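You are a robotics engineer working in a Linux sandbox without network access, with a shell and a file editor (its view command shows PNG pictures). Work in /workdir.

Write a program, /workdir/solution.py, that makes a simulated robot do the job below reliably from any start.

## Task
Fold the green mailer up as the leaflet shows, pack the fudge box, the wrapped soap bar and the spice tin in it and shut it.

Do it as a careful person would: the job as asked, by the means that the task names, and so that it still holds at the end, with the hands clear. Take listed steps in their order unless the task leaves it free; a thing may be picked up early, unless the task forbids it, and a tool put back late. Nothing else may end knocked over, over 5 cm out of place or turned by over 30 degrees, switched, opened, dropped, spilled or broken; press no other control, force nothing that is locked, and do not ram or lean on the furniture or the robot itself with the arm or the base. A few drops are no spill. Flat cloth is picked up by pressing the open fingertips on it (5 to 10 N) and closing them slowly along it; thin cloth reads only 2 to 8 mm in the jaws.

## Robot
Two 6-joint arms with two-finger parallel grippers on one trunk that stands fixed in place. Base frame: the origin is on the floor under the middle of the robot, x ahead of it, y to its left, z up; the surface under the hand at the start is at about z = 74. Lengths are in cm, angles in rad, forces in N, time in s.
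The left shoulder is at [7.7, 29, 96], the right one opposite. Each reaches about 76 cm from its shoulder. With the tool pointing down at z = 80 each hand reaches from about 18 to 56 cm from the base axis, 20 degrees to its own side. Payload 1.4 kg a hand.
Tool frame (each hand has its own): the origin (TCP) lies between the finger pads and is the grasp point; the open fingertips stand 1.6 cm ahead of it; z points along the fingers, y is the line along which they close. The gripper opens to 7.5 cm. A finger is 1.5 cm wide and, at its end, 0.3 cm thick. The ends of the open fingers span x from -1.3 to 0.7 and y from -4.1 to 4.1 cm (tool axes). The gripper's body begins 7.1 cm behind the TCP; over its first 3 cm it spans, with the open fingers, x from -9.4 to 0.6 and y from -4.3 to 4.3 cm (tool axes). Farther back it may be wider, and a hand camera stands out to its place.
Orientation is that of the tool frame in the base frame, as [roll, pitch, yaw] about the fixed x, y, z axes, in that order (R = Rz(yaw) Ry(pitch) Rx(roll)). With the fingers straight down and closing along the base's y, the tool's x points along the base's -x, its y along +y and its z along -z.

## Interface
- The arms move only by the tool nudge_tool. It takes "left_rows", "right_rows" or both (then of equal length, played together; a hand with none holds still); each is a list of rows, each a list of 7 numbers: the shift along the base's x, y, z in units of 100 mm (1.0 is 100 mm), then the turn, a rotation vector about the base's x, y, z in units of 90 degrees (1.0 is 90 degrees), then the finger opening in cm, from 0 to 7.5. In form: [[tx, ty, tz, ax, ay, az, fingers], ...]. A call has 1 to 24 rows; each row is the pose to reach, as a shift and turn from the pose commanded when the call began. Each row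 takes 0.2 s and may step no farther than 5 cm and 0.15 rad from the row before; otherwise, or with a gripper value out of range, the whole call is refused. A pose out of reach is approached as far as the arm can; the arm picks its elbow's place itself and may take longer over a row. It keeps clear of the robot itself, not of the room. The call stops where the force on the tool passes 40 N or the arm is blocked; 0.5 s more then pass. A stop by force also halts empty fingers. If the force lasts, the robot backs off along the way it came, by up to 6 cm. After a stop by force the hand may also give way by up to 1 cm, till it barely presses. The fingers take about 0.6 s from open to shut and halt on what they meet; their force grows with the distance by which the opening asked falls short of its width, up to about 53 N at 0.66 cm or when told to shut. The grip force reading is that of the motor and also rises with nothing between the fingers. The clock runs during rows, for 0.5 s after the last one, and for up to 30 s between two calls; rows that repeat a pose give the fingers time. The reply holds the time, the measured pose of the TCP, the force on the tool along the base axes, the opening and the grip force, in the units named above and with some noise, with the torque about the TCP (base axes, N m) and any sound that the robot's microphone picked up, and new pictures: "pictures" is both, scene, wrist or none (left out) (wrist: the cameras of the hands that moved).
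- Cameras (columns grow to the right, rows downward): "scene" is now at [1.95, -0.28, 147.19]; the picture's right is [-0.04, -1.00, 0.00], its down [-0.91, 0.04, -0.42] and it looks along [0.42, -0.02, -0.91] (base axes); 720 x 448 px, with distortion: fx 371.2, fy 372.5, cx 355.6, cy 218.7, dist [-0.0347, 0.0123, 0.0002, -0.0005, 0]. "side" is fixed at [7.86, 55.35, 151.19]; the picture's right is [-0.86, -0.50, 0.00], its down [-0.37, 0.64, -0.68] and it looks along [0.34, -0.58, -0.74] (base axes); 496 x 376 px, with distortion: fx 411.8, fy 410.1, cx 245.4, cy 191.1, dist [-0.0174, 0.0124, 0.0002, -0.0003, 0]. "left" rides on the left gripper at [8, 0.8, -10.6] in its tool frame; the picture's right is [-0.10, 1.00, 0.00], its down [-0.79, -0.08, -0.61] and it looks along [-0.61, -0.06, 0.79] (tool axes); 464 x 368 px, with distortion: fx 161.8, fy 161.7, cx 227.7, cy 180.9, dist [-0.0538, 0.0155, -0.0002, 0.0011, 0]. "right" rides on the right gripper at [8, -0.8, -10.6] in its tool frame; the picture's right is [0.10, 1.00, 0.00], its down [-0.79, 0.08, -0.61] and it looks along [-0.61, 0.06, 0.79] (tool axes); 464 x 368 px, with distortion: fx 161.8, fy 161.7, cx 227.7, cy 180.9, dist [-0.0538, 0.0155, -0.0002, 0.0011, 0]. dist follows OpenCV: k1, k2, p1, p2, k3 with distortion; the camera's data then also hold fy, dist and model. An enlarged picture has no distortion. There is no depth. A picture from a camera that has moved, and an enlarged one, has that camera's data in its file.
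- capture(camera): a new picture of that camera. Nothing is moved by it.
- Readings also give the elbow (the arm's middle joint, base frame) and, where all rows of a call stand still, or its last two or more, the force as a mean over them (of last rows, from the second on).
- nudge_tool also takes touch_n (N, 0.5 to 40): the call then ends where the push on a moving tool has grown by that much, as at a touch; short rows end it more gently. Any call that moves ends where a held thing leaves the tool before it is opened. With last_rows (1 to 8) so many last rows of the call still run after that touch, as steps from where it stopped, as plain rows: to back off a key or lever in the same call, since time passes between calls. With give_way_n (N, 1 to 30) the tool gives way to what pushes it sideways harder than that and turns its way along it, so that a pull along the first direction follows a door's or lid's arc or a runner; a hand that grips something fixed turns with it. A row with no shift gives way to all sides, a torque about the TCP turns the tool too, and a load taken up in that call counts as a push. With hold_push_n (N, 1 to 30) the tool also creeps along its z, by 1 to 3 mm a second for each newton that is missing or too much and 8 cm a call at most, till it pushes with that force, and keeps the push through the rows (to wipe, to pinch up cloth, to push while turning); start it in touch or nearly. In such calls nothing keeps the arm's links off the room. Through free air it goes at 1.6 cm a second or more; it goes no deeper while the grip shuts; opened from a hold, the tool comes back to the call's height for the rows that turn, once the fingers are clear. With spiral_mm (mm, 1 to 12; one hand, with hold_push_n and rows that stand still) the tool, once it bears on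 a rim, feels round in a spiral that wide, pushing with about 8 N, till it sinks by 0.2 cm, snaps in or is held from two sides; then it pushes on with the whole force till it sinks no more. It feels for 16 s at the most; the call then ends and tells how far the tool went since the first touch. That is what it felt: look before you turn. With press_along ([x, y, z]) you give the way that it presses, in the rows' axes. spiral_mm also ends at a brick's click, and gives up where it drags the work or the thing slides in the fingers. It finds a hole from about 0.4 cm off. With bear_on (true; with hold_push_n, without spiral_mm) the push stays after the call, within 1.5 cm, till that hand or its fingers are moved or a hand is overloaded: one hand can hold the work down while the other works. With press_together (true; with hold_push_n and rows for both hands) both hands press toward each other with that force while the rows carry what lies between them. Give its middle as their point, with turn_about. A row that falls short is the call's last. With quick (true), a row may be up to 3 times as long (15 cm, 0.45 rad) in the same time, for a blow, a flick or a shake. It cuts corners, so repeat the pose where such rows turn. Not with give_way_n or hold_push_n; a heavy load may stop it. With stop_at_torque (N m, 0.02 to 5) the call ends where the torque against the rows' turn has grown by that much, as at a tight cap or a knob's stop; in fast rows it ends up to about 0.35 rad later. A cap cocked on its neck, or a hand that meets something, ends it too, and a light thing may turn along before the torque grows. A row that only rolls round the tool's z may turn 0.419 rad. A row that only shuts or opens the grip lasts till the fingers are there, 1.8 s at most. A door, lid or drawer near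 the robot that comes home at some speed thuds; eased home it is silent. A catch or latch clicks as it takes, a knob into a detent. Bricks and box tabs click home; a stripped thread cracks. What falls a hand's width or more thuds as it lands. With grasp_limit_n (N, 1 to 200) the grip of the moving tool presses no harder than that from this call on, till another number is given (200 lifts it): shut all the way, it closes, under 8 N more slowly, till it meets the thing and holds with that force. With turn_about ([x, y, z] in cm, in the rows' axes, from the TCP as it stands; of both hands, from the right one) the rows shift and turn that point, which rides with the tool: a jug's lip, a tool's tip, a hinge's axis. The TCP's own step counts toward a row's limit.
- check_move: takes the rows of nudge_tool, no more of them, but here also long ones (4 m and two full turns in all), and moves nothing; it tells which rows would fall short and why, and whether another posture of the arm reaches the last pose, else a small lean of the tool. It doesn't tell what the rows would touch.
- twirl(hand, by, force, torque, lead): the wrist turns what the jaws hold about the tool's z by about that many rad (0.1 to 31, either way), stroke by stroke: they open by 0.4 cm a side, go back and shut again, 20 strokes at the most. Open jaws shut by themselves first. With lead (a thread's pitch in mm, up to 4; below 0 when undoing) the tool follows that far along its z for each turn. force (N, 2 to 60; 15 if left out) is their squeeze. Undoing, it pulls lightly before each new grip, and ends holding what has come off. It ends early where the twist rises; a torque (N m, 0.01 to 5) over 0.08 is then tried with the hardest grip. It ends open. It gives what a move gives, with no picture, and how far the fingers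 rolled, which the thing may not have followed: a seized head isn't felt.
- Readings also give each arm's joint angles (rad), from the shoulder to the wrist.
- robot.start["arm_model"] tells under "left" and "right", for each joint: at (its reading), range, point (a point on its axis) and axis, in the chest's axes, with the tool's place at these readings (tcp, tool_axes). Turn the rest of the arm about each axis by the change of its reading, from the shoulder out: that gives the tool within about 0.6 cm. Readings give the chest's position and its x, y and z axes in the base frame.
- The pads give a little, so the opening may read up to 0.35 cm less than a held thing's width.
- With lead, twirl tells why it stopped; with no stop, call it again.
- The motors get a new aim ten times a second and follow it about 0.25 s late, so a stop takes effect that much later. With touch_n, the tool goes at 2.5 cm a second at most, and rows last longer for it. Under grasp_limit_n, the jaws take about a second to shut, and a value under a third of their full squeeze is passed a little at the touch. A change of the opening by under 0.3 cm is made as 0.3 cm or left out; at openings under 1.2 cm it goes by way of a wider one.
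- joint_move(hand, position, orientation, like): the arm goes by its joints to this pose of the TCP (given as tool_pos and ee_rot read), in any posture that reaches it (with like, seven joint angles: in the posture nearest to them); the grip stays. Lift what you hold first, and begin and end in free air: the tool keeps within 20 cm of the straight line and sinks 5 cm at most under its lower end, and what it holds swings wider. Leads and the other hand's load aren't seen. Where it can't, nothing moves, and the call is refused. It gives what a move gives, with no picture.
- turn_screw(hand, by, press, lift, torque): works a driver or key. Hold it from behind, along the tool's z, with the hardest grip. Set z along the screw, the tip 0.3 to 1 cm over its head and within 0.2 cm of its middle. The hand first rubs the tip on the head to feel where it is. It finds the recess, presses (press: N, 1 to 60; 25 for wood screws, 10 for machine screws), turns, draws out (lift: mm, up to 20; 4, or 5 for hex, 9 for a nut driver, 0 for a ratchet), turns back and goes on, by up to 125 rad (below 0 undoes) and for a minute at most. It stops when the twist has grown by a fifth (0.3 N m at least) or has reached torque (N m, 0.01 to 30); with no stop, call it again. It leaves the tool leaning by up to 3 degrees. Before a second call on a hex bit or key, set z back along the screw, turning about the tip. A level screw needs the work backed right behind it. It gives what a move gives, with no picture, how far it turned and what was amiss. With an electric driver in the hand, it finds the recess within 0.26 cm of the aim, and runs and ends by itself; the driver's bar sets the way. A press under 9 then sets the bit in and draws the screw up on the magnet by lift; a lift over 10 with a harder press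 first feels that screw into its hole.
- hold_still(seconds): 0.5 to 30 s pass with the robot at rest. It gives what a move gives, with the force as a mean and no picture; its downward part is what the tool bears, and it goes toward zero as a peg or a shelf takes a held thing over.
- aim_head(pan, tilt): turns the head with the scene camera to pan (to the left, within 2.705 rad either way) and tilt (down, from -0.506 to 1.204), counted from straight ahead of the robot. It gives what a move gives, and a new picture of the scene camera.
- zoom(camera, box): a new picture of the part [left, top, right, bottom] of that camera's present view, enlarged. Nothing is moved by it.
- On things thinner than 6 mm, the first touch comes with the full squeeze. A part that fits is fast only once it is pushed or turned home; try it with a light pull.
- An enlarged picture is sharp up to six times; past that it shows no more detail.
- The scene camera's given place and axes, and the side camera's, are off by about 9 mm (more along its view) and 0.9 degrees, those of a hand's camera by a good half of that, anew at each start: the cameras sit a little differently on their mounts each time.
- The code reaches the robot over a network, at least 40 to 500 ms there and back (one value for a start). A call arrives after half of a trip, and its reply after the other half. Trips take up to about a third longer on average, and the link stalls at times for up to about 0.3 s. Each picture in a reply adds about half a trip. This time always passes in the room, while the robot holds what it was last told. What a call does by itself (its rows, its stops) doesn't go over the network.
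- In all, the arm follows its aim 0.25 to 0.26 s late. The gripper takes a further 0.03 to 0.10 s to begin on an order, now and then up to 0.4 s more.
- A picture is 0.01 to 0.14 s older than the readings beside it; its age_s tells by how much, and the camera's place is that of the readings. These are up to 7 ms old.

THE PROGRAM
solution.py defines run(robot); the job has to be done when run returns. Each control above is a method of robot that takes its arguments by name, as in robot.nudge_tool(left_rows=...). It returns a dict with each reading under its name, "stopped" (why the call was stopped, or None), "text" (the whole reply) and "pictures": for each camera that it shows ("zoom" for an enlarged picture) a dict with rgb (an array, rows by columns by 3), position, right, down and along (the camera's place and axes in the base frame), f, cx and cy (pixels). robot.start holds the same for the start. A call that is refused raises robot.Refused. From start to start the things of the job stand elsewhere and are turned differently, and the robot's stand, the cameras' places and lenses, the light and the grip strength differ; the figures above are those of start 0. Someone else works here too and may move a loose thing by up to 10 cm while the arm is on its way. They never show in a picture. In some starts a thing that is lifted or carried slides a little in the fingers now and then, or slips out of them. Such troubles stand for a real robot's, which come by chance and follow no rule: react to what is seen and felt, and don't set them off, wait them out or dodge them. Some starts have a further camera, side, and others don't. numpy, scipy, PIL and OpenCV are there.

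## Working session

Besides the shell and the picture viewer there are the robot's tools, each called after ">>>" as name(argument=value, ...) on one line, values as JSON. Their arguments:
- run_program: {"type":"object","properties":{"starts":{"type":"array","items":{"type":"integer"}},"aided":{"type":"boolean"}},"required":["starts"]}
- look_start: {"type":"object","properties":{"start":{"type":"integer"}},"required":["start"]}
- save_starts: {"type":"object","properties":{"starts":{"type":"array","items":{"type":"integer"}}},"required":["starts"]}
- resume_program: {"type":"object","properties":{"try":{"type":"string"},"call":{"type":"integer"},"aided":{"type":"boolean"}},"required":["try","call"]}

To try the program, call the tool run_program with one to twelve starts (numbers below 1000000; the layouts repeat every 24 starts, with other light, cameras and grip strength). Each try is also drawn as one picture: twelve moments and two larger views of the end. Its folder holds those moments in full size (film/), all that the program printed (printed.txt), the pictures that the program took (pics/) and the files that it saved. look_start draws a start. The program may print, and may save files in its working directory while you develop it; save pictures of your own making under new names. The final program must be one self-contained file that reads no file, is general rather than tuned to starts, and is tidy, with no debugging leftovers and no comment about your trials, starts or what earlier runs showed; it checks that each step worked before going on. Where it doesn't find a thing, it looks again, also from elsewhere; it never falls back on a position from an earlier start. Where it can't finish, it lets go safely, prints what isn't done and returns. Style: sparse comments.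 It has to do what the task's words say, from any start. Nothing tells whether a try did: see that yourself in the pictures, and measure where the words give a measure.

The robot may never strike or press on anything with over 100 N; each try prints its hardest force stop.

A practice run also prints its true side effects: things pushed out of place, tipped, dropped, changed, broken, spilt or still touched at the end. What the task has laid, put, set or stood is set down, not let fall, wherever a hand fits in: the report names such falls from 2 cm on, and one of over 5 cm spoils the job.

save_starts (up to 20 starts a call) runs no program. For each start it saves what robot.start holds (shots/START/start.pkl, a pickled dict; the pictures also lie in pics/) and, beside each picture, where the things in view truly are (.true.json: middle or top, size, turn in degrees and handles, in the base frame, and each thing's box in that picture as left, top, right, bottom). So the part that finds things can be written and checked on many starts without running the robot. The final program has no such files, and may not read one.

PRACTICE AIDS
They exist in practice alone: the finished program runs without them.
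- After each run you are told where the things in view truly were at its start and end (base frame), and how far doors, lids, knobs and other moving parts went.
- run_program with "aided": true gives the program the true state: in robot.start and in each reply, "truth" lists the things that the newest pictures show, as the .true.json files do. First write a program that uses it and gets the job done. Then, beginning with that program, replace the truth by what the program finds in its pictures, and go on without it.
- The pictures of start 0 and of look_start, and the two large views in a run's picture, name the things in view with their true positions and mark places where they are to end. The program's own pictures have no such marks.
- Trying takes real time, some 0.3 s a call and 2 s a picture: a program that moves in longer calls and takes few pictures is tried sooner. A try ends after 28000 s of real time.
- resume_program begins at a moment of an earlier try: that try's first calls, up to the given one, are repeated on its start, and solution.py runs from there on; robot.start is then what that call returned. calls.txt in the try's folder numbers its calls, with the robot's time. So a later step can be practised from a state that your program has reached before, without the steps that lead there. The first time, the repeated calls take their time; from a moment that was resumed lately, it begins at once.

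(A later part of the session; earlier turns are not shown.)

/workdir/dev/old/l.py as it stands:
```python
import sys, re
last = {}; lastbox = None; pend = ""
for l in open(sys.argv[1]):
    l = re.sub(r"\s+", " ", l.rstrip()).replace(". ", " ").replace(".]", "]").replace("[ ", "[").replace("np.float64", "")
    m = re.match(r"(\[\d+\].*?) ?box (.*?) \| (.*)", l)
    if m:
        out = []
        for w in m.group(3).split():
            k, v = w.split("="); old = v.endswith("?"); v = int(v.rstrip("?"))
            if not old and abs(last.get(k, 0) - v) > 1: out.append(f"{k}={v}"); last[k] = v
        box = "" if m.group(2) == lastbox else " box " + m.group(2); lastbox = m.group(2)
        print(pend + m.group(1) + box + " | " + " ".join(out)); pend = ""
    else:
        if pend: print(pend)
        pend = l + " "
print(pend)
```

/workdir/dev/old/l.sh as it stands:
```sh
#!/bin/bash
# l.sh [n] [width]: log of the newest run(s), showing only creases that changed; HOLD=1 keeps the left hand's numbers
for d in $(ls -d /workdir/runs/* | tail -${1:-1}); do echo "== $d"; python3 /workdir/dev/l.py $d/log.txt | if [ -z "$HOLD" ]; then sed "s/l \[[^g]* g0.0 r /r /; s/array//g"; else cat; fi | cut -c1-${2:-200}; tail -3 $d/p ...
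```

```bash
cd /workdir; cat src/b_model.py src/e_poses.py
```

```text
# ---------------------------------------------------------------- the mailer
# Its axes: u along it to the right, v toward the lid, z up. Each panel has its parent, a point and
# the direction of its crease, and its outline on the flat blank. The base's own fold is how far it
# rocks back under the lid's weight.

def blank_panels():
    def mirrored(half):
        return half + [(-u, v) for u, v in half[::-1]]

    notch = [(1.05 * np.cos(a), -11.8 + 1.05 * np.sin(a)) for a in rad([72, 36, 0])]
    panels = {
        "base": (None, (0, 5.65), (-1, 0), mirrored([(9.8, -5.65), (9.8, 5.65)])),
        "front": ("base", (0, -5.65), (-1, 0), mirrored(notch + [(9.5, -11.8), (9.5, -5.65)])),
        "back": ("base", (0, 5.65), (1, 0), mirrored([(9.5, 5.65), (9.5, 11.75)])),
        "lid": ("back", (0, 11.75), (1, 0), mirrored([(8.73, 11.75), (8.73, 22.8)])),
        "flap": ("lid", (0, 22.8), (1, 0), mirrored([(8.26, 22.8), (8.26, 26.2), (7.9, 27.25), (7.2, 27.95), (6.2, 28.3)])),
    }
    ear = [(9.5, 6.1), (14.3, 6.1), (14.76, 6.55), (14.76, 9.98), (12.25, 11.4), (9.5, 11.62)]
    wing = [(8.73, 11.95), (10.15, 12.5), (11.25, 13.2), (12.35, 14.35), (13.3, 15.7), (13.93, 16.85), (13.93, 20.28), (8.73, 22.17)]
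    for h, s in SIDE.items():
        for name, parent, outline in (
                ("outer", "base", [(9.8, -5.8), (15.93, -5.8), (15.93, 5.8), (9.8, 5.8)]),
                ("top", h + " outer", [(15.93, -5.42), (16.57, -5.42), (16.57, 5.42), (15.93, 5.42)]),
                ("inner", h + " top", [(16.57, -5.39), (22.56, -5.07), (22.56, 5.07), (16.57, 5.39)]),
                ("front ear", "front", [(u, -v) for u, v in ear[::-1]]), ("back ear", "back", ear), ("wing", "lid", wing)):
            panels[h + " " + name] = (parent, (s * outline[0][0], 0), (0, -s), [(s * u, v) for u, v in outline[::s]])
    return panels


CARD = 0.3
PANELS = blank_panels()
NAMES = list(PANELS)
PARENTS = [NAMES.index(p[0] or "base") for p in PANELS.values()]
HINGES = np.array([twist(vec(*p[1], 0), vec(*p[2], 0)) for p in PANELS.values()])
OUTLINES = [np.array(p[3]) for p in PANELS.values()]


def panel_map():
    """Which panel covers each millimetre of the blank (-1: none)."""
    cells = np.full((640, 640), -1, np.int16)
    for i, outline in enumerate(OUTLINES):
        cv2.fillPoly(cells, [np.round((outline[:, ::-1] + 32) * 80).astype(np.int32)], i, shift=3)
    return cells


PANEL_MAP = panel_map()


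def panel_at(uv):
    cell = np.clip(uv * 10 + 320.5, 0, 639).astype(int)
    return PANEL_MAP[cell[..., 0], cell[..., 1]]


def placements(states):
    """The panels' frames for states of x, y, turn and the creases' folds (cm and degrees)."""
    T = swings(HINGES, rad(states[..., 3:]))
    T[..., 0, :, :] = swings(twist(TCP, Z), rad(states[..., 2] - 90)) @ T[..., 0, :, :]
    T[..., 0, :2, 3] += states[..., :2]
    T[..., 0, 2, 3] += TABLE + CARD / 2
    for i in range(1, len(NAMES)):
        T[..., i, :, :] = T[..., PARENTS[i], :, :] @ T[..., i, :, :]
    return T


class Mailer:
    """Where the mailer lies, and how far each crease is folded."""

    def __init__(self, state):
        self.state = np.r_[state, np.zeros(len(NAMES) + 3 - len(state))]
        self.x, self.y, self.turn = self.state[:3]
        self.origin, self.R = vec(self.x, self.y, TABLE), rot(Z, self.turn - 90)

    def __getitem__(self, crease):
        return self.state[NAMES.index(crease) + 3]

    def folded(self, folds):
        return Mailer(np.r_[self.state[:3], [folds.get(name, self[name]) for name in NAMES]])

    def at(self, x, y, turn=0):
        return Mailer(np.r_[x, y, turn, self.state[3:]])

    def pitched(self, degrees, lift):
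        """Tipped over its back crease, or for a negative angle over its front crease."""
        new, pivot, R = copy.copy(self), Y * np.copysign(5.65, degrees), rot(X, -degrees)
        new.origin, new.R = self.point(pivot - R @ pivot + Z * lift), self.R @ R
        return new

    def point(self, local):
        return self.origin + local @ self.R.T

    def local(self, point, hand="right"):
        return (point - self.origin) @ self.R * vec(SIDE[hand], 1, 1)

    def surface(self):
        uv = np.mgrid[-23:23:0.6, -12:29:0.6].reshape(2, -1).T
        panel = panel_at(uv)
        return carried(placements(self.state)[panel], np.c_[uv, np.zeros(len(uv))])[panel >= 0]

    def goal(self, hand, point, z, x, grip=None, force=(0, 0, 0), at=TIP):
        """Brings the tool's point `at` to a point. It is given for the right hand; the left gets the mirror image."""
        mirror = vec(SIDE[hand], 1, 1)
        R = self.R @ frame(mirror * z, mirror * x)
        return Goal(self.point(mirror * point) - R @ (at * vec(1, SIDE[hand], 1)), R, grip, self.R @ (mirror * force))


# ---------------------------------------------------------------- ways through free air

class Room:
    """Distances to the table, the robot's front, some points and some balls."""
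    CORNER, CELLS = vec(8, -64, TABLE), (80, 128, 44)

    def __init__(self, points, balls=((), ())):
        free = np.ones(self.CELLS, bool)
        cells = np.round(points - self.CORNER).astype(int)
        free[tuple(cells[((cells >= 0) & (cells < self.CELLS)).all(1)].T)] = False
        for centre, radius in zip(*balls):
            low, high = (np.clip(centre - self.CORNER + way * radius + 0.5, 0, self.CELLS).astype(int) for way in (-1, 1))
            block = tuple(map(slice, low, high))
            free[block] &= norm(np.moveaxis(np.mgrid[block], 0, -1) + self.CORNER - centre, axis=-1) > radius
        self.distance = ndimage.distance_transform_edt(free).astype(np.float32) - 0.2

    def clearance(self, points):
        cells = np.clip(points - self.CORNER + 0.5, 0, np.array(self.CELLS) - 1).astype(int)
        front = np.maximum(points[..., 0] - 14.5, points[..., 2] - 90)
        beyond = np.maximum(points[..., 2] - TABLE - self.CELLS[2], 0)
        return np.minimum(self.distance[cells[..., 0], cells[..., 1], cells[..., 2]] + beyond,
                          np.minimum(points[..., 2] - TABLE + 0.7, front))

    def route(self, arm, goal, load=0):
        """Goals that take the arm to a goal: straight by its joints if that is clear, else by two postures on the way."""
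        kin, grip = arm.kin, arm.grip if goal.grip is None else goal.grip
        start, end = arm.want, kin.reach(goal)[0]
        blend = np.array([ramp(np.linspace(0, 3, 37), range(4), row) for row in np.eye(4)]).T

        def costs(vias):
            nodes = np.concatenate([np.tile(start, (len(vias), 1, 1)), vias, np.tile(end, (len(vias), 1, 1))], 1)
            points, radii = kin.spheres(blend @ nodes, grip, load)
            danger = np.maximum(2.4 + 0.3 * radii - (self.clearance(points) - radii), 0).max(-1) ** 3
            steps = norm(np.diff(points[:, :, ::6], axis=1), axis=-1).max(-1)
            return steps.sum(-1), (steps * 2 * (danger[:, 1:] + danger[:, :-1])).sum(-1)

        best = np.linspace(start, end, 4)[1:3]
        if costs(best[None])[1][0] < 6:
            return [Goal(goal.p, goal.R, grip, q=end)]
        outward = -Y * SIDE[arm.hand]
        near = [[q] + [kin.solve(p + shift, R, q)[0] for shift in
                       (-7 * R[:, 2], 9 * Z, 10 * outward + 4 * Z, 6 * Z - 7 * X, 16 * outward + 10 * Z - 5 * X)]
                for q in (start, end) for p, R in [kin.pose(q)]]
        vias = np.array([best] + [[a, b] for a in near[0] for b in near[1]])
        noise, low = np.random.default_rng(0), np.maximum(kin.low + 0.06, [-9, -9, 0.5, -9, -9, -9])
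        for spread in np.geomspace(0.25, 0.04, 9):
            kept = vias[np.argsort(sum(costs(vias)))[:4]]
            changes = noise.normal(size=(10, 4, 2, 6)) * (noise.random((10, 4, 2, 6)) < 0.5) * vec(0.5, 0.6, 0.7, 1, 1, 1.5)
            vias = np.r_[kept, np.clip(kept + spread * changes, low, kin.high - 0.06).reshape(-1, 2, 6)]
        return [Goal(*kin.pose(q), grip, q=q) for q in (*vias[np.argmin(sum(costs(vias)))], end)]


# ---------------------------------------------------------------- where the fingers go
# Each is a goal for hand h at mailer m, written for the right hand in the mailer's axes.

FRONT, OUTWARD = -Y, X
LID_HINGE, LID_LENGTH = vec(0, 5.65, 6.25), 11.05


def lean(tilt, bearing=0):
    """The fingers' way for a hand that leans by tilt: at bearing 0 outward, at 90 toward the robot."""
    (c, s), (out, front) = cos_sin(tilt), cos_sin(bearing)
    return -vec(s * out, -s * front, c)


def slant(out, front):
    return -vec(np.tan(rad(out)), -np.tan(rad(front)), 1)


def tilted(out, front):
    R = rot(Y, out) @ rot(X, front)
    return -R[:, 2], -R[:, 1]


def finger(grip, which):
    return vec(0, which * grip / 2, 1.6)


def panel_axes(flat, inner, fold):
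    """The way along a panel and its inner normal, once it is folded from these."""
    c, s = cos_sin(fold)
    return flat * c + inner * s, inner * c - flat * s


def at_side_edge(m, h, fold, u, z, push, lift):
    along, normal = panel_axes(OUTWARD, Z, fold)
    aslant = rot(Z, 9)
    return m.goal(h, vec(u - 6.4, 0, z) + 6.4 * along, aslant @ slant(min(15, 85 - fold), -9), aslant @ FRONT, 7.5,
                  normal * lift - along * push, finger(7.5, -1))


def round_inner_wall(m, h, depth, grip, slope, front):
    along = panel_axes(OUTWARD, Z, slope)[0]
    return m.goal(h, vec(16.5, 0, CARD) + along * (6 - depth), panel_axes(-along, Y, front)[0], FRONT, grip)


def at_front_wall(m, h, fold, gain, gap=0):
    """The front finger's pad lifts the wall by its edge, and later its tip pushes on the face."""
    along, normal = panel_axes(FRONT, Z, fold)
    front, grip = ramp(fold, [60, 150], [18, 8]), ramp(fold, [50, 100], [7.5, 4])
    below = min(1.6, 6.3 * np.sin(rad(m["front"])))
    tip = along * 6.3 + below * slant(0, front) if fold < 72 else along * 4.65 - normal * 0.2
    force = normal * gain * ramp(fold - m["front"], [0, 15, 60, 80], [0, 4.2, 4.5, 5.5]) - along * ramp(fold, [30, 60], [6, 0])
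    return m.goal(h, vec(5, -5.65 - gap, 0.15) + tip, slant(ramp(fold, [20, 110], [14, 27]), front), OUTWARD, grip,
                  force, finger(grip, 1))


def under_lid(m, h, fold, gain, r, u, gap=0):
    along, normal = panel_axes(Y, Z, fold)
    tip = vec(u, 5.65, 0.15) + along * r - normal * (ramp(fold, [20, 70, 110], [2.6, 1.2, 0.6]) + gap)
    way = lean(ramp(fold, [20, 70, 120, 160], [58, 55, 40, 25]), ramp(fold, [20, 60, 110, 150], [5, -10, -10, 0]))
    return m.goal(h, np.maximum(tip, (-99, -99, 1.5)), way, FRONT, 0, normal * gain * 27 / r)


def on_back_wall(m, h, fold, r, press):
    return m.goal(h, vec(3, 5.65, 0.5) + panel_axes(Y, Z, fold)[0] * r, slant(15, -3), FRONT, 0, -press * Z)


def at_ear(m, h, wall, fold, gain, gap=0):
    back = wall == "back"
    give = ramp(fold, [0, 20, 60, 100, 140, 175], [0, 3, 3, 0, -6, -14]) * (gain > 0)
    up, inner = panel_axes(Y if back else FRONT, Z, m[wall] + give)
    along, normal = panel_axes(OUTWARD, inner, fold)
    tip = (vec(9.5, 5.65 if back else -5.65, 0.15) + up * (ramp(fold, [90, 150], [2.2, 1.5]) + 0.4 * back)
           + along * ramp(fold, [0, 40, 100, 150], [3.4, 2.8, 2.8, 3.5]) - normal * (0.6 + gap))
    if back:
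        tilt, bearing, roll = (ramp(fold, [20, 45, 60, 80, 100, 140, 160], row) for row in (
            [55, 50, 45, 45, 45, 45, 45], [-6, 25, 48, 65, 72, 76, 76], [8, 10, 5, 15, 35, 52, 55]))
        z = lean(tilt, bearing)
        x = rot(-z, roll) @ frame(z, rot(Z, -bearing) @ FRONT)[:, 0]
    else:
        z = slant(ramp(fold, [-30, 0, 90], [5, 10, 25]), ramp(fold, [0, 90, 170], [10, 12, 5]))
        x = rot(Z, np.clip(fold, 30, 90)) @ -OUTWARD
    return m.goal(h, tip, z, x, 0, normal * gain * ramp(fold, [60, 130, 175], [1.3, 2, 3]))


def round_ear(m, h, wall, fold, grip, press=0, u=9.7):
    back = wall == "back"
    up, inner = panel_axes(Y if back else FRONT, Z, fold)
    tilt = 40 - 0.7 * (92 - fold) if back else 18 + 0.7 * (92 - fold)
    return m.goal(h, vec(u, 5.65 if back else -5.65, 0.15) + up * 2.6 + inner * 3.7, *tilted(0, tilt), grip, -press * Z, TCP)


def lifting_side(m, h, fold, slope, r, grip, lift=0):
    along, normal = panel_axes(OUTWARD, Z, fold)
    tip = vec(9.8, 0, 0.15) + along * 6.77 + panel_axes(OUTWARD, Z, slope)[0] * r
    return m.goal(h, tip, *tilted(90 - slope, 25), grip, normal * lift)


def rolling_side(m, h, u, z, out, grip, push=0, press=0):
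    """The outer finger stands the outer wall up while the inner one rolls the inner wall over."""
    return m.goal(h, vec(u, ramp(out, [28, 55], [3.1, 1.5]), z), *tilted(out, ramp(out, [0, 28, 55], [49, 42, 30])), grip,
                  vec(-push, 0, -press), finger(grip, -1))


def astride_side(m, h, back, grip, press=0):
    return m.goal(h, vec(9.55, 3.1, 2), *tilted(0, 49), grip).backed(back).pushing(-press * Z)


def astride_front(m, h, grip):
    return m.goal(h, vec(3.2, -5.65, 3.8), slant(18, 4), OUTWARD, grip)


def on_ridge(m, h, z, press, inward=0):
    return m.goal(h, vec(9.4 - inward / 20, -3.9, z), *tilted(-inward, 53), 1.5, -press * Z, PALM)


def round_lid(m, h, fold, u, ahead, grip, r=6.8, pull=0):
    """From the side, with the front fingertip that far ahead of the lid."""
    up, inner = panel_axes(Z, FRONT, fold)
    return m.goal(h, LID_HINGE + OUTWARD * u + up * r + inner * ahead, panel_axes(-up, -OUTWARD, 58)[0], up, grip,
                  (inner - up) * pull, finger(grip, -1))


def round_wing(m, h, fold, tilt, grip, r=4):
    up, inner = panel_axes(Z, FRONT, lid_tilt(m))
    along = panel_axes(OUTWARD, inner, fold)[0]
    return m.goal(h, LID_HINGE + OUTWARD * 8.73 + up * 7.2 + along * r, panel_axes(-up, -along, tilt)[0], along, grip, at=TCP)


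def lid_tilt(m):
    return m["back"] + m["lid"] - 90


def on_outside(lid, r, flap=0, s=0):
    """A point on the outside of the lid, or of its flap."""
    along, inner = panel_axes(Z, FRONT, lid + flap)
    return LID_HINGE + OUTWARD * 3 + panel_axes(Z, FRONT, lid)[0] * r + along * s - inner * 0.15


def from_top(tilt, out):
    return panel_axes(-panel_axes(Z, FRONT, tilt)[0], -OUTWARD, out)[0], OUTWARD


def at_flap(m, h, fold, grip, s=2.6, press=0, lid=0, tilt=None):
    """Round the flap, or, with a tilt of its own, with the rear finger on it."""
    return m.goal(h, on_outside(lid, LID_LENGTH, fold - lid, s), *from_top(tilt or fold, 10), grip, -press * Z,
                  finger(grip, -1) if tilt else TIP)


def over_corner(m, h, lid, flap, s, r, gap, press=0, least_tilt=0):
    """The front finger on the flap and the rear one on the lid."""
    front, inner = on_outside(lid, LID_LENGTH, flap, s), panel_axes(Z, FRONT, lid)[1]
    span = on_outside(lid, r) - front
    tilt = max(least_tilt, np.degrees(np.arctan2(span[2], span[1])))
    grip = min(7.5, span @ inner / (panel_axes(Y, Z, tilt)[0] @ inner) + gap)
    return m.goal(h, front, *from_top(tilt, 16), grip, -press * Z, finger(grip, 1))


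def on_lid(m, h, lid, r, press=0, tilt=0, grip=7.5):
    return m.goal(h, on_outside(lid, r), *from_top(tilt, 10), grip, -press * Z, finger(grip, -1))


def parked(h):
    return Goal(vec(27, -40 * SIDE[h], 98), frame(-Z, -X), 0)


def round_good(kind, foot, axes, grip):
    """The hand leans along the first of the good's axes and closes along the second."""
    return Goal(foot + axes @ vec(0.5 if kind == "tin" else 1.3, 0, 2.1), axes @ frame(panel_axes(-Z, -X, 24)[0], X), grip)


SIGHTS = [((12, 0, 10), lean(0), FRONT), ((22, 0, 7), lean(15), FRONT), ((14, -4, 12), tilted(45, 25)[0], FRONT),
          ((11, 3, 7), tilted(0, 49)[0], FRONT), ((12, -8, 14), slant(10, -10), FRONT), ((20, -8, 16), lean(10), FRONT - X),
          ((11, 6, 10), lean(55, -10), FRONT), ((10, 3, 13), lean(58), Z), ((13, 2, 13), lean(55), OUTWARD),
          ((13, -3, 15), slant(16, 20), OUTWARD), ((15, -2, 9), tilted(0, 20)[0], OUTWARD), ((15, -4, 7), slant(18, 4), OUTWARD)]
```

```bash
cd /workdir; cat src/c_vision.py src/d_eyes.py
```

```text
# ---------------------------------------------------------------- pictures

def edge_samples(step=0.7):
    """Points along the panels' outlines: the panel, the place, the direction, and the free room beyond."""
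    rings = list(enumerate(OUTLINES))
    rings += [(0, vec(u, v) + vec((-0.22, 1), (0.22, 1), (0.22, -1), (-0.22, -1))) for u in (-9.17, 9.17) for v in (-2.95, 2.95)]
    found = []
    for panel, ring in rings:
        for a, b in zip(ring, np.roll(ring, -1, 0)):
            along, count = unit(b - a), max(1, round(norm(b - a) / step))
            for point in a + (b - a) * (np.arange(count)[:, None] + 0.5) / count:
                beyond = panel_at(point + vec(along[1], -along[0]) * vec(0.15, 0.5, 0.9)[:, None])
                kind = "cut" if beyond[0] in (-1, panel) else "crease"
                found.append((panel, [*point, 0], [*along, 0], "rim" if (beyond < 0).all() else kind))
    return map(np.array, zip(*found))


EDGE_PANEL, EDGE_POINT, EDGE_ALONG, EDGE_KIND = edge_samples()


def nudged(pose, change):
    return pose[0] + pose[1] @ change[:3], pose[1] @ turned(change[3:])


class View:
    def __init__(self, picture, pose, balls=((), ())):
        self.pose, self.dist = pose, picture.get("dist")
        self.focus, self.centre = vec(picture["f"], picture.get("fy", picture["f"])), vec(picture["cx"], picture["cy"])
        self.image = cv2.GaussianBlur(picture["rgb"].astype(np.float32), (0, 0), 0.8)
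        self.size = np.array(self.image.shape[1::-1])
        self.hidden = np.zeros(self.image.shape[:2], np.uint8)
        for centre, radius in zip(*balls):
            self.hide(centre, radius)

    def hide(self, centre, radius):
        toward = centre - self.pose[0]
        if toward @ self.pose[1][:, 2] > radius:
            ring = frame(toward, self.pose[1][:, 0])[:, :2] @ np.array(cos_sin(np.arange(0, 360, 30)))
            cv2.fillPoly(self.hidden, [self.pixels(centre + ring.T * radius).astype(np.int32)], 1)

    def pixels(self, points, pose=None):
        p, R = pose or self.pose
        seen = (points - p) @ R
        x, y = (seen[..., i] / np.maximum(seen[..., 2], 0.5) for i in (0, 1))
        if self.dist is not None:
            k1, k2, p1, p2 = self.dist[:4]
            r = np.minimum(x * x + y * y, 4)
            gain = 1 + k1 * r + k2 * r * r
            x, y = x * gain + 2 * p1 * x * y + p2 * (r + 2 * x * x), y * gain + 2 * p2 * x * y + p1 * (r + 2 * y * y)
        return np.stack([x, y], -1) * self.focus + self.centre

    def sample(self, image, pixels):
        return cv2.remap(image, pixels.astype(np.float32), None, cv2.INTER_LINEAR, borderMode=cv2.BORDER_REPLICATE)

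    def shows(self, pixels):
        cell = np.clip(pixels + 0.5, 0, self.size - 1).astype(int)
        return ((pixels > 3) & (pixels < self.size - 4)).all(-1) & (self.hidden[cell[..., 1], cell[..., 0]] == 0)

    def from_above(self, grid, height):
        """The logarithms of the colours at a grid of places at that height, and where they are in view."""
        pixels = self.pixels(np.dstack([grid, np.full(grid.shape[:2], TABLE + height)]))
        return np.log(self.sample(self.image, pixels) + 4), self.shows(pixels)

    def rim(self, points, along, pose, reach):
        """Where green gives way to another colour near these points of an outline."""
        at = self.pixels(points, pose)
        way = self.pixels(points + 0.05 * along, pose) - at
        way /= norm(way, axis=1, keepdims=True) + 1e-9
        out, steps = way[:, ::-1] * (-1, 1), np.arange(-reach - 2, reach + 2.1, 0.5)
        line = at[:, None] + out[:, None] * steps[:, None]
        colour = sum(self.sample(self.image, line + way[:, None] * k) for k in (-1, 0, 1)) / 3 + 3
        excess, green = colour[..., 1] - colour[..., 0], np.log(colour[..., 1] / colour[..., 0])
        fall = excess[:, 2:-4] - excess[:, 4:-2]
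        score = fall * (green[:, :-6] > 0.2) * (green[:, 6:] < 0.15) * np.exp(-(steps[3:-3] / reach) ** 2)
        i, k = np.arange(len(at)), np.clip(score.argmax(1), 1, score.shape[1] - 2)
        before, peak, after = (fall[i, k + j] for j in (-1, 0, 1))
        offset = steps[k + 3] + 0.5 * np.clip(0.5 * (before - after) / np.minimum(before - 2 * peak + after, -1e-3), -1, 1)
        found = at + out * offset[:, None]
        return (score[i, k] > 2) & self.shows(found) & ((points - pose[0]) @ pose[1][:, 2] > 3), found, out

    def resect(self, blank, pose, reaches, doubt):
        """The camera's pose as the flat blank's outline tells it, and the weight that this has."""
        points = blank.point(EDGE_POINT[EDGE_KIND == "rim"] + Z * CARD)
        along, change = EDGE_ALONG[EDGE_KIND == "rim"] @ blank.R.T, np.zeros(6)
        for reach in reaches:
            good, found, out = self.rim(points, along, nudged(pose, change), reach)

            def misses(c):
                return np.r_[((self.pixels(points[good], nudged(pose, c)) - found[good]) * out[good]).sum(1), 0.3 * c / doubt]

            fit = least_squares(misses, change, loss="cauchy", f_scale=max(0.5, reach / 5), x_scale=doubt, max_nfev=12)
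            change = fit.x
        if (np.abs(fit.fun) < 0.5).sum() < max(60, 0.7 * good.sum()):
            return None
        spread = np.linalg.inv(fit.jac.T @ fit.jac) * 0.5 ** 2 + np.diag(np.repeat([0.06, 0.002], 3) ** 2)
        return nudged(pose, change), np.linalg.cholesky(np.linalg.inv(spread)).T


CELL = 0.25
GRID = np.moveaxis(np.mgrid[10:90:CELL, -62:62:CELL], 0, -1)


def silhouette(view, mailer):
    """What the mailer covers of the table's grid, as this view sees it."""
    cover, eye = np.zeros(GRID.shape[:2], np.uint8), view.pose[0]
    for T, outline in zip(placements(mailer.state), OUTLINES):
        corners = carried(T, np.c_[outline, np.zeros(len(outline))]) - eye
        ground = (eye + corners * (TABLE + CARD - eye[2]) / corners[:, 2:])[:, :2]
        cv2.fillPoly(cover, [np.round((ground - GRID[0, 0])[:, ::-1] / CELL * 8).astype(np.int32)], 1, shift=3)
    return cover


def locate(view, mailer, turns):
    """Shifts and turns the mailer to where its silhouette covers the green best."""
    colour, shown = view.from_above(GRID, CARD)
    green = (np.clip((colour[..., 1] - colour[..., 0] - 0.17) * 10, -1, 1) * shown).astype(np.float32)[::2, ::2]
    best = (-np.inf, mailer)
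    for turn in turns:
        trial = mailer.at(42, 0, mailer.turn + turn)
        cover = silhouette(view, trial)[::2, ::2].astype(np.float32)
        kernel = (1.5 * cover - 0.5 * cv2.dilate(cover, np.ones((7, 7))))[:140, 54:194]
        match = cv2.filter2D(green, -1, kernel, anchor=(70, 64), borderType=cv2.BORDER_CONSTANT)
        i, j = np.unravel_index(match.argmax(), match.shape)
        best = max(best, (match[i, j] / cover.sum(), trial.at(*GRID[2 * i, 2 * j], trial.turn)), key=lambda b: b[0])
    return best


def table_edge(view, mailer):
    """How far ahead the bare top begins."""
    colour, shown = view.from_above(GRID, 0)
    warm = colour[..., 0] - colour[..., 2]
    bare = shown & (np.abs(GRID[..., 1]) < 42) & (cv2.dilate(silhouette(view, mailer), np.ones((9, 9))) == 0)
    wood = np.median(warm[bare & (np.abs(GRID[..., 0] - mailer.x + 2) < 6)])
    share = ((warm > 0.68 * wood) & bare).sum(1) / np.maximum(bare.sum(1), 1)
    rise = np.convolve(share, np.repeat([1, -1], 12), "same")
    return GRID[np.argmax(rise * (GRID[:, 0, 0] > 13) * (GRID[:, 0, 0] < mailer.x)), 0, 0] + 0.5


def clutter(view, mailer):
    """Points that fill what stands about: the leaflet, known by its green drawings, and large yellowish things."""
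    colour, shown = view.from_above(GRID, 0)
    red, blue = (cv2.blur(colour[..., i] - colour[..., 1], (5, 5)) for i in (0, 2))
    rest = shown & (GRID[..., 0] > mailer.x - 8) & (cv2.dilate(silhouette(view, mailer), np.ones((13, 13))) == 0)
    yellow = -blue - red - np.median((-blue - red)[rest & (np.abs(GRID[..., 1]) < 30)])
    points = [np.zeros((0, 3))]
    for mask, close, least, grow, height in ((red < -0.2, 41, 10, 3, 26), (yellow > 0.12, 13, 60, 0.5, 9)):
        mask = cv2.morphologyEx((mask & rest).astype(np.uint8), cv2.MORPH_OPEN, np.ones((5, 5)))
        count, labels = cv2.connectedComponents(cv2.morphologyEx(mask, cv2.MORPH_CLOSE, np.ones((close, close))))
        for part in (labels == i for i in range(1, count)):
            if (part & (mask > 0)).sum() * CELL ** 2 > least:
                hull = cv2.fillConvexPoly(np.zeros_like(mask), cv2.convexHull(cv2.findNonZero(part.astype(np.uint8))), 1)
                foot = GRID[::4, ::4][ndimage.distance_transform_edt(hull == 0)[::4, ::4] * CELL <= grow]
                points += [np.c_[foot, np.full(len(foot), TABLE + z)] for z in range(height + 1)]
    return np.concatenate(points)


# ---------------------------------------------------------------- the goods

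class Good:
    """The tin, or one of the two blocks (the fudge box and the soap bar), its length turned from the base's x."""

    def __init__(self, kind, centre, turn, length=7.25):
        self.kind, self.centre, self.turn = kind, np.asarray(centre, float), turn
        self.size = vec(5, 5, 2) if kind == "tin" else vec(length, 4.5, 2)

    def ring(self, level, count=32):
        """Points round the top (level 1) or the foot (level -1)."""
        if self.kind == "tin":
            flat = np.array(cos_sin(np.arange(count) * 360 / count)).T
        else:
            flat = np.array([ramp(np.arange(count) * 4 / count, range(5), c) for c in ((1, -1, -1, 1, 1), (1, 1, -1, -1, 1))]).T
        return self.centre + (np.c_[flat, np.full(count, level)] * self.size / 2) @ rot(Z, self.turn).T

    def surface(self):
        top = self.ring(1)
        return np.concatenate([self.ring(-1), self.ring(0)] + [top + (top.mean(0) - top) * s for s in (0, 0.4, 0.8)])


def find_goods(view, kind, count, allowed, floor=0.0):
    """The places that stand out most on all sides: red for the tin, bright for the blocks."""
    colour, shown = view.from_above(GRID, floor + 1.4)
    r, g, b = np.moveaxis(colour, -1, 0)
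    if kind == "tin":
        like, turns = np.clip((r - g) - 0.8 * (g - b), 0, 0.6), (0,)
    else:
        like, turns = (r + g) / 2 - 0.25 * np.log(1.03 - np.exp((r + g) / 2) / 259), range(0, 180, 10)
        plain = (shown & (r > g - 0.1) & (r < g + 0.8)).astype(np.float32)
        around = cv2.GaussianBlur(like * plain, (0, 0), 14) / (cv2.GaussianBlur(plain, (0, 0), 14) + 1e-4)
        like = np.where(plain, like, np.maximum(like, around) if floor == 0 else like)
    half, cells, scores = Good(kind, TCP, 0).size[:2] / 2, np.moveaxis(np.mgrid[-26:27, -26:27], 0, -1) * CELL, []
    for turn in turns:
        local = cells @ rot(Z, turn)[:2, :2]
        beyond = np.abs(local) - half
        out = norm(local, axis=-1) - half[0] if kind == "tin" else beyond.max(-1)
        sides = [(beyond.argmax(-1) == axis) & (way * local[..., axis] > 0) for axis in (0, 1) for way in (-1, 1)]
        bands = [(side & (out < -0.3) & (out > -1.5), side & (out > 0.4) & (out < 1.5)) for side in sides]
        steps = np.sort([cv2.filter2D(like.astype(np.float32), -1, inner / inner.sum() - outer / outer.sum()) for inner, outer in bands], 0)
        scores.append(0.7 * steps[0] + 0.3 * steps[1])
    scores, goods = np.array(scores) * (allowed & (cv2.erode(shown.astype(np.uint8), np.ones((13, 13))) > 0)), []
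    while len(goods) < count and scores.max() > (0.16 if kind == "tin" else 0.3):
        k, i, j = np.unravel_index(scores.argmax(), scores.shape)
        goods.append(sharpened(view, kind, vec(*GRID[i, j], turns[k]), floor))
        goods[-1].contrast = scores.max()
        scores[:, norm(GRID - GRID[i, j], axis=-1) < 4.2] = 0
    return goods


def sharpened(view, kind, place, floor):
    """The good near this place whose outline lies best on the picture's edges."""
    logs = np.log(view.image + 6)
    slope = [cv2.Sobel(logs, cv2.CV_32F, *order) for order in ((1, 0), (0, 1))]

    def good_at(place):
        return Good(kind, (*place[:2], TABLE + floor + 1), place[2], place[3])

    def sharpness(place):
        total = 0
        for level, weight in ((1, 1), (-1, 0.5)):
            ring = good_at(place).ring(level, 48)
            way, middle = np.roll(ring, -1, 0) - ring, (np.roll(ring, -1, 0) + ring) / 2
            seen = (level > 0) | ((np.cross(way, Z) * (view.pose[0] - middle)).sum(1) > 0)
            at = view.pixels(middle[seen])
            way = view.pixels((middle + 0.1 * way)[seen]) - at
            across = view.sample(slope[0], at[None])[0] * way[:, 1:] - view.sample(slope[1], at[None])[0] * way[:, :1]
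            total += weight * np.sqrt(norm(across, axis=1) / norm(way, axis=1)).mean()
        return total

    place = np.r_[place, 7.25]
    for step, count in ((0.2, 3), (0.08, 1), (0.04, 1)):
        moves = np.mgrid[-count:count + 1, -count:count + 1, -1:2, 0:1].reshape(4, -1).T * vec(1, 1, 20 * (kind != "tin"), 0) * step
        place = max(place + np.unique(moves, axis=0), key=sharpness)
        place = max((np.r_[place[:3], length] for length in (7, 7.5)), key=sharpness)
    return good_at(place)


# ---------------------------------------------------------------- the cameras

def camera_pose(picture):
    axes = np.stack([picture["right"], picture["down"], picture["along"]], 1)
    return np.array(picture["position"], float), Rotation.from_matrix(axes).as_matrix()


def change_between(pose, other):
    return np.r_[(other[0] - pose[0]) @ pose[1], rotvec(pose[1].T @ other[1])]


class Eyes:
    """The cameras. The flat blank serves as a gauge for how they and the arms truly sit."""
    HEAD_DOUBT, HAND_DOUBT = np.repeat([1, 0.016], 3), np.repeat([1, 0.1], 3)

    def __init__(self, body):
        self.body, self.robot, self.fix = body, body.robot, np.zeros(6)
        self.told = {h: change_between(body.arm[h].reading, camera_pose(self.robot.start["pictures"][h])) for h in HANDS}
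        self.mount = dict(self.told)

    def balls(self):
        centres, radii = map(np.concatenate, zip(*(arm.kin.spheres(arm.q, arm.width) for arm in self.body.arm.values())))
        return centres, radii * 1.15 + 0.4

    def survey(self, pan=0.0, tilt=1.12):
        picture = self.robot.aim_head(pan=pan, tilt=tilt)["pictures"]["scene"]
        self.head = camera_pose(picture)
        self.wide = View(picture, nudged(self.head, self.fix), self.balls())
        return self.wide

    def close_up(self, points, margin=3):
        pixels = self.wide.pixels(np.concatenate([points + margin * (X + Y), points - margin * (X + Y)]))
        box = np.r_[np.clip(pixels.min(0), 0, self.wide.size - 60), np.clip(pixels.max(0), 60, self.wide.size)]
        picture = self.robot.zoom(camera="scene", box=[int(v) for v in box])["pictures"]["zoom"]
        return View(picture, nudged(camera_pose(picture), self.fix), self.balls())

    def wrist(self, h):
        picture, arm = self.robot.capture(camera=h)["pictures"][h], self.body.arm[h]
        p, R = camera_pose(picture)
        tool = R @ turned(self.told[h][3:]).T
        arm.q = arm.nominal.solve(p - tool @ self.told[h][:3], tool, arm.q)[0]
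        return View(picture, nudged(arm.kin.pose(arm.q), self.mount[h]), self.balls())

    def gauge_head(self, blank):
        view = self.close_up(blank.surface(), 4)
        found = view.resect(blank, view.pose, (25, 15, 8, 4, 3, 3), self.HEAD_DOUBT * 2)
        if found is None:
            raise Stuck("the mailer doesn't look like a flat blank")
        (p, R), turn = found[0], -np.degrees(rotvec(found[0][1] @ self.head[1].T)[2])
        self.fix = change_between(self.head, (blank.origin + rot(Z, turn) @ (p - blank.origin), rot(Z, turn) @ R))
        return blank.at(blank.x, blank.y, blank.turn + turn)

    def sight(self, h, blank):
        view = self.wrist(h)
        found = view.resect(blank, view.pose, (25, 25, 15, 15, 8, 4, 3, 3), self.HAND_DOUBT)
        return [(self.body.arm[h].q, *found)] if found else []

    def gauge_arm(self, h, sights):
        """The joints' offsets, the shift and tilt of the arm's foot, and the camera's seat that explain the sights."""
        doubt, usual = np.repeat([0.04, 2, 0.007, 0.5, 0.008], [6, 3, 2, 3, 3]), np.eye(17)[10] * -0.017

        def model(c):
            seat = change_between((TCP, np.eye(3)), nudged(nudged((TCP, np.eye(3)), self.told[h]), c[11:]))
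            return self.body.arm[h].nominal.corrected(c[:6], c[6:9], c[9:11]), seat

        def misses(c):
            kin, seat = model(c)
            seen = [weight @ change_between(pose, nudged(kin.pose(q), seat)) for q, pose, weight in sights]
            return np.concatenate(seen + [(c - usual) / doubt])

        return model(least_squares(misses, usual, loss="soft_l1", f_scale=2, x_scale=doubt).x)

    def gauge_arms(self, blank, sights):
        """Fits both arms, then shifts everything so that the readings are right on the whole."""
        errors = []
        for h, arm in self.body.arm.items():
            arm.kin, self.mount[h] = self.gauge_arm(h, sights[h])
            errors += [arm.kin.pose(q)[0] - arm.nominal.pose(q)[0] for q, _, _ in sights[h]]
        shift = -np.mean(errors, 0) * (X + Y)
        for arm in self.body.arm.values():
            arm.kin = arm.kin.corrected(0, shift, (0, 0))
        self.fix[:3] += shift @ self.head[1]
        return blank.at(blank.x + shift[0], blank.y + shift[1], blank.turn)

    def mailer(self, expected, changed):
        return follow(self.close_up(expected.surface(), 5), expected, changed)

    def goods(self, kind, count, allowed, floor=0.0):
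        """Goods among the allowed places of the table's grid, each measured anew in an enlarged picture."""
        rough = find_goods(self.wide, kind, count, allowed, floor)
        near = [allowed & (norm(GRID - good.centre[:2], axis=-1) < 1.5) for good in rough]
        return [new for good, where in zip(rough, near)
                for new in find_goods(self.close_up(good.centre[None], 10), kind, 1, where, floor)]
```

```bash
cd /workdir; cat dev/harness.py; cat dev/x1.py; cat dev/l.sh; ls runs | tail -20
```

```text
# ================================================================ DEV HARNESS
import pickle, builtins, time, traceback, os
np.set_printoptions(precision=1, suppress=True, linewidth=200)
def log(*a):
    with open("log.txt", "a") as f: builtins.print(*a, file=f)
def print(*a): log("PRINT", *a); builtins.print(*[str(x)[:160] for x in a])
TRUE = {"front wall": "front", "back wall": "back", "lid": "lid"}
for _h in HANDS:
    TRUE.update({f"{_h} outer wall": f"{_h} outer", f"{_h} wall top": f"{_h} top", f"{_h} inner wall": f"{_h} inner",
                 f"{_h} front ear": f"{_h} front ear", f"{_h} back ear": f"{_h} back ear", f"{_h} lid wing": f"{_h} wing"})
GOODS = {"fudge box": "block", "wrapped soap bar": "block", "spice tin": "tin"}
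def short(n): return "".join(w[0] for w in n.split()).upper() if " " in n else n
class Spy:
    def __init__(s, robot):
        s.robot = robot; s.start = robot.start; s.Refused = robot.Refused; s.things = {}; s.n = 0; s.t = 0; s.fresh = set(); s.shown = {}; s.job = None; s.G = None; s.pic = None
        s.note(robot.start, "start")
    def note(s, r, name):
        s.t = r.get("t", s.t)
        for p in (r.get("pictures") or {}).values(): s.pic = p
        for l in r["text"].split("\n"):
            if not re.match(r"(t:|stops so far|left_|right_|chest|head pan|(left|right) joints allow|[0-9.]+ times|taken|$)", l): log(f"  >>[{s.n}]", l[:230])
        s.fresh = set()
        for t in r.get("truth") or []:
            n = t["name"].replace("green mailer ", ""); n = TRUE.get(n, "flap" if "flap" in n else n)
            s.things[n] = t; s.fresh.add(n)
    def derive(s):
        T, F = s.things, s.fresh
        if "green mailer" not in F: return
        c = vec(*T["green mailer"]["centre"]); a = rad(T["green mailer"]["yaw"]); u0 = vec(np.cos(a), np.sin(a), 0)
        vs = [vec(*T[f"{h} {n}"]["axis"]) * -SIDE[h] for h in HANDS for n in ("outer", "top", "inner") if f"{h} {n}" in F]
        us = [(vec(*T[f"{h} outer"]["pivot"]) - c) * SIDE[h] for h in HANDS if f"{h} outer" in F]
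        u = unit(sum(us)) if us else u0
        if u0 @ u < 0: u0 = -u0
        if len(us) < 2: u = u0
        u = unit(u + u0)
        tilt = T["green mailer"]["tilt"]
        v = unit(sum(vs)) if vs else np.cross(Z, u) * np.cos(rad(tilt)) - Z * np.sin(rad(tilt)); v = unit(v - u * (u @ v)); w = np.cross(u, v)
        rock = -np.degrees(np.arcsin(v[2])); o = c + v * 5.65 - np.cross(Z, u) * 5.65
        s.pose = vec(o[0], o[1], (np.degrees(np.arctan2(u[1], u[0])) + 180) % 180 - 90)
        def ang(part, sign):
            d = [vec(*T[f"{h} {part}"]["axis"]) * -SIDE[h] for h in HANDS if f"{h} {part}" in F]
            return np.degrees(np.arctan2(sign * sum(d) @ w, sum(d) @ v)) if d else None
        def put(n, val):
            if n not in F and val is not None: T[n] = dict(now=(val + 60) % 360 - 60); F.add(n)
        put("base", rock if abs(rock) > 1.5 else 0); put("front", ang("front ear", -1)); put("back", ang("back ear", 1))
        l = ang("wing", 1)
        if l is not None and "back" in T: put("lid", l - T["back"]["now"])
    def mapped(s, p, turn=0):
        if s.G is None: return vec(*p), turn
        a, b = s.G; q = b.point(a.local(vec(*p))); return q, turn + b.turn - a.turn
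    def truth(s, m):
        s.derive()
        if not hasattr(s, "pose"): return m
        p, turn = s.mapped((*s.pose[:2], TABLE), s.pose[2])
        return m.folded({n: s.things[n]["now"] for n in NAMES if n in s.fresh}).at(p[0], p[1], turn)
    def changes(s):
        s.derive(); out = []
        if "green mailer" in s.fresh:
            p, turn = s.mapped((*s.pose[:2], TABLE), s.pose[2]); p = vec(p[0], p[1], turn / 4)
            if norm(p - s.shown.get("box", 0)) > 0.35: s.shown["box"] = p; out.append(f"box({p[0]:.1f},{p[1]:.1f},{turn:.0f})")
        for n in NAMES:
            if n in s.fresh and abs(s.things[n]["now"] - s.shown.get(n, 0)) > 2.5: s.shown[n] = s.things[n]["now"]; out.append(f"{short(n)}={s.shown[n]:.0f}")
        for n in GOODS:
            if n in s.fresh and norm(vec(*s.things[n]["centre"]) - s.shown.get(n, 0)) > 0.6:
                s.shown[n] = vec(*s.things[n]["centre"]); out.append(f"{n.split()[-2]}{s.job.m.local(s.mapped(s.shown[n])[0]) if s.job and s.job.m else s.shown[n]}t{s.things[n]['tilt']}")
        return " ".join(out)
    def __getattr__(s, name):
        f = getattr(s.robot, name)
        def call(*a, **k):
            r = f(*a, **k); s.n += 1; s.note(r, name); return r
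        return call

_play = Body.play
def logged_play(b, rows, **k):
    try: _play(b, rows, **k)
    finally:
        s = b.robot; m = s.job.m
        if rows and m:
            out = []
            for h in rows:
                a = b.arm[h]
                if norm(a.here.p - parked(h).p) > 4: out.append(f"{h[0]}{m.local(a.point(), h)} d{(m.local(m.origin + a.shortfall, h))} g{a.width:.1f}")
            ch = s.changes()
            if out or ch: log(f" [{s.n}]", *out, "|", ch)
Body.play = logged_play

_mailer, _goods, _gauge, _wrist = Eyes.mailer, Eyes.goods, Eyes.gauge_arms, Eyes.wrist
STORE = []
def store(kind, view, pic, **k):
    if MOCK: return
    ok, png = cv2.imencode(".png", pic["rgb"])
    with open("views.pkl", "ab") as f: pickle.dump(dict(kind=kind, pic={**pic, "rgb": png}, pose=view.pose, **k), f)
def dev_mailer(e, expected, changed):
    s = e.robot
    if MOCK: return expected
    fresh = set()
    if s.things and SPY_ZOOMS:
        for sgn in (-1, 1):
            e.close_up(expected.point(vec((sgn * 11, -7, 0), (sgn * 22, 14, 14))), 2); fresh |= s.fresh
    view = e.close_up(expected.surface(), 5); pic = s.pic; s.fresh |= fresh
    true = s.truth(expected) if s.things else None
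    store("mailer", view, pic, balls=e.balls(), n=s.n, expected=expected.state, changed=list(changed), true=true and true.state, fresh=[n for n in NAMES if n in s.fresh], step=s.step, goods={n: (s.mapped(s.things[n]["centre"], s.things[n]["yaw"])) for n in GOODS if n in s.things})
    m = true
    if not USE_TRUTH:
        t0 = time.process_time(); m = follow(view, expected, changed)
        if true: log(f"   err{(m.state - true.state)[:3]}", *[f"{short(n)}:{m[n]:.0f}/{true[n]:.0f}" for n in NAMES if n in s.fresh and abs(m[n] - true[n]) > 5 and n[-3:] not in ("top", "ner")], *[f"{h[0]}roll:{inner_roll(m, h):.0f}/{inner_roll(true, h):.0f}" for h in HANDS if abs(inner_roll(m, h) - inner_roll(true, h)) > 7], f"{time.process_time() - t0:.1f}s")
    log(f"LOOK[{s.n}] ({m.x:.1f},{m.y:.1f},{m.turn:.0f})", *[f"{short(n)}={m[n]:.0f}" + ("?" if USE_TRUTH and n not in s.fresh else "") for n in NAMES if abs(m[n]) > 2]); s.changes()
    return m
Eyes.mailer = dev_mailer
def true_goods(s, kind):
    return [Good(kind, *s.mapped(s.things[n]["centre"], s.things[n]["yaw"]), s.things[n]["size"][0]) for n, k in GOODS.items() if k == kind and n in s.things]
def dev_goods(e, kind, count, allowed, floor=0.0):
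    s = e.robot
    found = [] if MOCK else _goods(e, kind, count, allowed, floor); true = true_goods(s, kind)
    for g in found:
        t = min(true, key=lambda t: norm(t.centre - g.centre)) if true else g
        log(f"   {kind} {g.centre} turn {g.turn:.0f} contrast {g.contrast:.2f} err {g.centre - t.centre} {(g.turn - t.turn + 90) % 180 - 90 if kind != 'tin' else 0:.0f}")
    if MOCK or GOODS_TRUTH: return [g for g in true if allowed[tuple(np.round((g.centre[:2] - GRID[0, 0]) / CELL).astype(int))]][:count]
    return found
Eyes.goods = dev_goods
def dev_gauge(e, blank, sights):
    s = e.robot
    new = blank if MOCK else _gauge(e, blank, sights)
    if s.things:
        if not MOCK: e.close_up(new.surface(), 5)
        true = s.truth(new); s.G = (true, new)
        log("gauge", {h: len(v) for h, v in sights.items()}, "frame error", new.state[:3] - true.state[:3], "head", e.fix * vec(1, 1, 1, 57, 57, 57))
    for h, arm in e.body.arm.items():
        if not MOCK: log("  ", h, "residuals", np.round([norm(change_between(pose, nudged(arm.kin.pose(q), e.mount[h]))[:3] * 1) * 10 for q, pose, w in [(q, (p[0] + new.origin - blank.origin, p[1]), w) for q, p, w in sights[h]]], 1), "mm; offsets", np.degrees(arm.nominal.at - arm.kin.at))
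    return new
Eyes.gauge_arms = dev_gauge
def dev_wrist(e, h):
    view = _wrist(e, h); s = e.robot
    if s.job.m: store("wrist", view, s.pic, balls=e.balls(), n=s.n, hand=h, step=s.step, tool=e.body.arm[h].kin.pose(e.body.arm[h].q), goods={n: (s.mapped(s.things[n]["centre"], s.things[n]["yaw"])) for n in GOODS if n in s.fresh})
    return view
Eyes.wrist = dev_wrist

class Done(Exception): pass
_achieve, _size_up = Job.achieve, Job.size_up
def save(job, k):
    s = job.body.robot; job.body.robot = job.eyes.robot = None
    if not MOCK: pickle.dump(dict(job={**vars(job), "body": {**vars(job.body), "arm": {h: {**vars(a), "kin": vars(a.kin), "nominal": vars(a.nominal)} for h, a in job.body.arm.items()}}, "eyes": {k: v for k, v in vars(job.eyes).items() if k not in ("body", "wide")}, "m": job.m.state, "goods": [vars(g) for g in job.goods]}, start={k: ({c: {**p, "rgb": None} for c, p in v.items()} if k == "pictures" else v) for k, v in s.start.items()}, n=s.n, things=s.things, G=s.G and [m.state for m in s.G], wide={**vars(job.eyes.wide), "image": None, "hidden": None}), open(f"ck{k}.pkl", "wb"))
    job.body.robot = job.eyes.robot = s
def dev_achieve(job, what, done, step, *args, **k):
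    s = job.body.robot; s.k = getattr(s, "k", 0) + 1 if "k" in vars(s) else 1
    if RESUME and s.k < RESUME[1]: return
    if s.k > LAST: raise Done()
    def logged(*a):
        s.step = step.__name__; save(job, s.k) if not os.path.exists(f"ck{s.k}.pkl") else save(job, f"{s.k}_{s.n}")
        log(f"== {s.k} {step.__name__} {a} call {s.n} t {s.t:.0f}"); s.tried.append(f"{s.k}"); return step(*a)
    logged.__name__ = step.__name__
    return _achieve(job, what, done, logged, *args, **k)
Job.achieve = dev_achieve
def dev_size_up(job):
    if not RESUME:
        _size_up(job); log("edge", job.edge, "clutter", len(job.clutter))
Job.size_up = dev_size_up
def bare(cls, d):
    o = object.__new__(cls); vars(o).update(d); return o
def run(robot):
    s = Spy(robot); s.step = "size_up"; s.tried = []
    if RESUME:
        ck = pickle.load(open(f"/workdir/runs/{RESUME[0]}/ck{RESUME[2] if len(RESUME) > 2 else RESUME[1]}.pkl", "rb")); s.start, s.n = ck["start"], ck["n"]; s.things = ck["things"] | s.things; s.G = ck["G"] and [Mailer(g) for g in ck["G"]]
    job = s.job = Job(s)
    if RESUME:
        d = ck["job"]; vars(job).update({k: v for k, v in d.items() if k not in ("body", "eyes")}); job.m = Mailer(d["m"]); job.goods = [bare(Good, g) for g in d["goods"]]
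        for h, a in d["body"]["arm"].items(): vars(job.body.arm[h]).update({"adrift": True, **a, "kin": bare(Kinematics, a["kin"]), "nominal": bare(Kinematics, a["nominal"])})
        vars(job.eyes).update({**d["eyes"], "robot": s, "wide": bare(View, ck["wide"])})
    try: job.run(); print("FINISHED")
    except Done: print("until here")
    except (Stuck, Stopped) as why: print("NOT FINISHED", why); job.let_go()
    except Exception: log(traceback.format_exc()); print("CRASH", traceback.format_exc()[-150:])
    print("steps", " ".join(s.tried), f"t {s.t:.0f}")

def fine(job, h, tag):
    T = job.body.robot.things; a = job.body.arm[h]; g = lambda n: T[n]["now"] if n in T else np.nan
    O, t, i = g(h + " outer"), g(h + " top"), g(h + " inner")
    u = 9.8 + 6.13 * np.cos(rad(O)) + 0.64 * np.cos(rad(O + t)) + 6.2 * np.cos(rad(O + t + i))
    R = a.kin.pose(a.q)[1]; m = job.body.robot.truth(job.m); L = m.R.T @ R
    log(f"F {tag} O{O:.1f} T{t:.1f} tab{u:.2f} f{g('front'):.0f} b{g('back'):.0f} g{a.width:.2f} F{job.body.robot.last[h + '_gripper_force']:.0f} palm{m.local(a.point(PALM), h)} tip{m.local(a.point(), h)} lean{np.degrees(np.arcsin(R[2, 1])):.1f} fz{job.body.robot.last[h + '_wrist_force'][2]:.0f}", "CLICK" * ("click" in job.body.heard))
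_note = Spy.note
def note(s, r, name):
    _note(s, r, name)
    if "left_gripper_force" in r: s.last = r
Spy.note = note
def seat(self, h):
    arm = self.body.arm[h]; arm.contact, arm.grip = PALM, GRIP
    self.eyes.close_up(self.m.point(vec((SIDE[h] * 6, -7, 0), (SIDE[h] * 14, 7, 8))), 2)
    def ridge(z, press, inward=0): return self.m.goal(h, vec(9.4 - inward * SHIFT, PV, z), *tilted(-inward, TILT), GRIP, -press * Z, PALM)
    self.one(h, [ridge(7, 0)], 1, 2); fine(self, h, "up")
    for press, inward in PLAN:
        self.one(h, [ridge(6.5, press, inward)], 1, 4, grasp_limit_n=LIMIT); fine(self, h, (press, inward))
    raise Done()
Job.seat = seat
#!/bin/bash
# l.sh [run] : compact log
r=${1:-$(ls /workdir/runs | tail -1)}
sed -E 's/ (fudge|soap|spice)\[[^]]*\]t[0-9]+//g; s/; the commanded pose.*//; s/stopped in row [0-9]+ //; s/\[ +/[/g; s/  +/ /g' /workdir/runs/$r/log.txt | cut -c1-190
078_start11
078_start2
078_start7
080_start11
080_start7
081_start7
082_start7
083_start7
084_start7
085_start7
086_start7
087_start7
088_start7
089_start7
090_start7
091_start1
091_start14
091_start22
091_start3
092_start3
```

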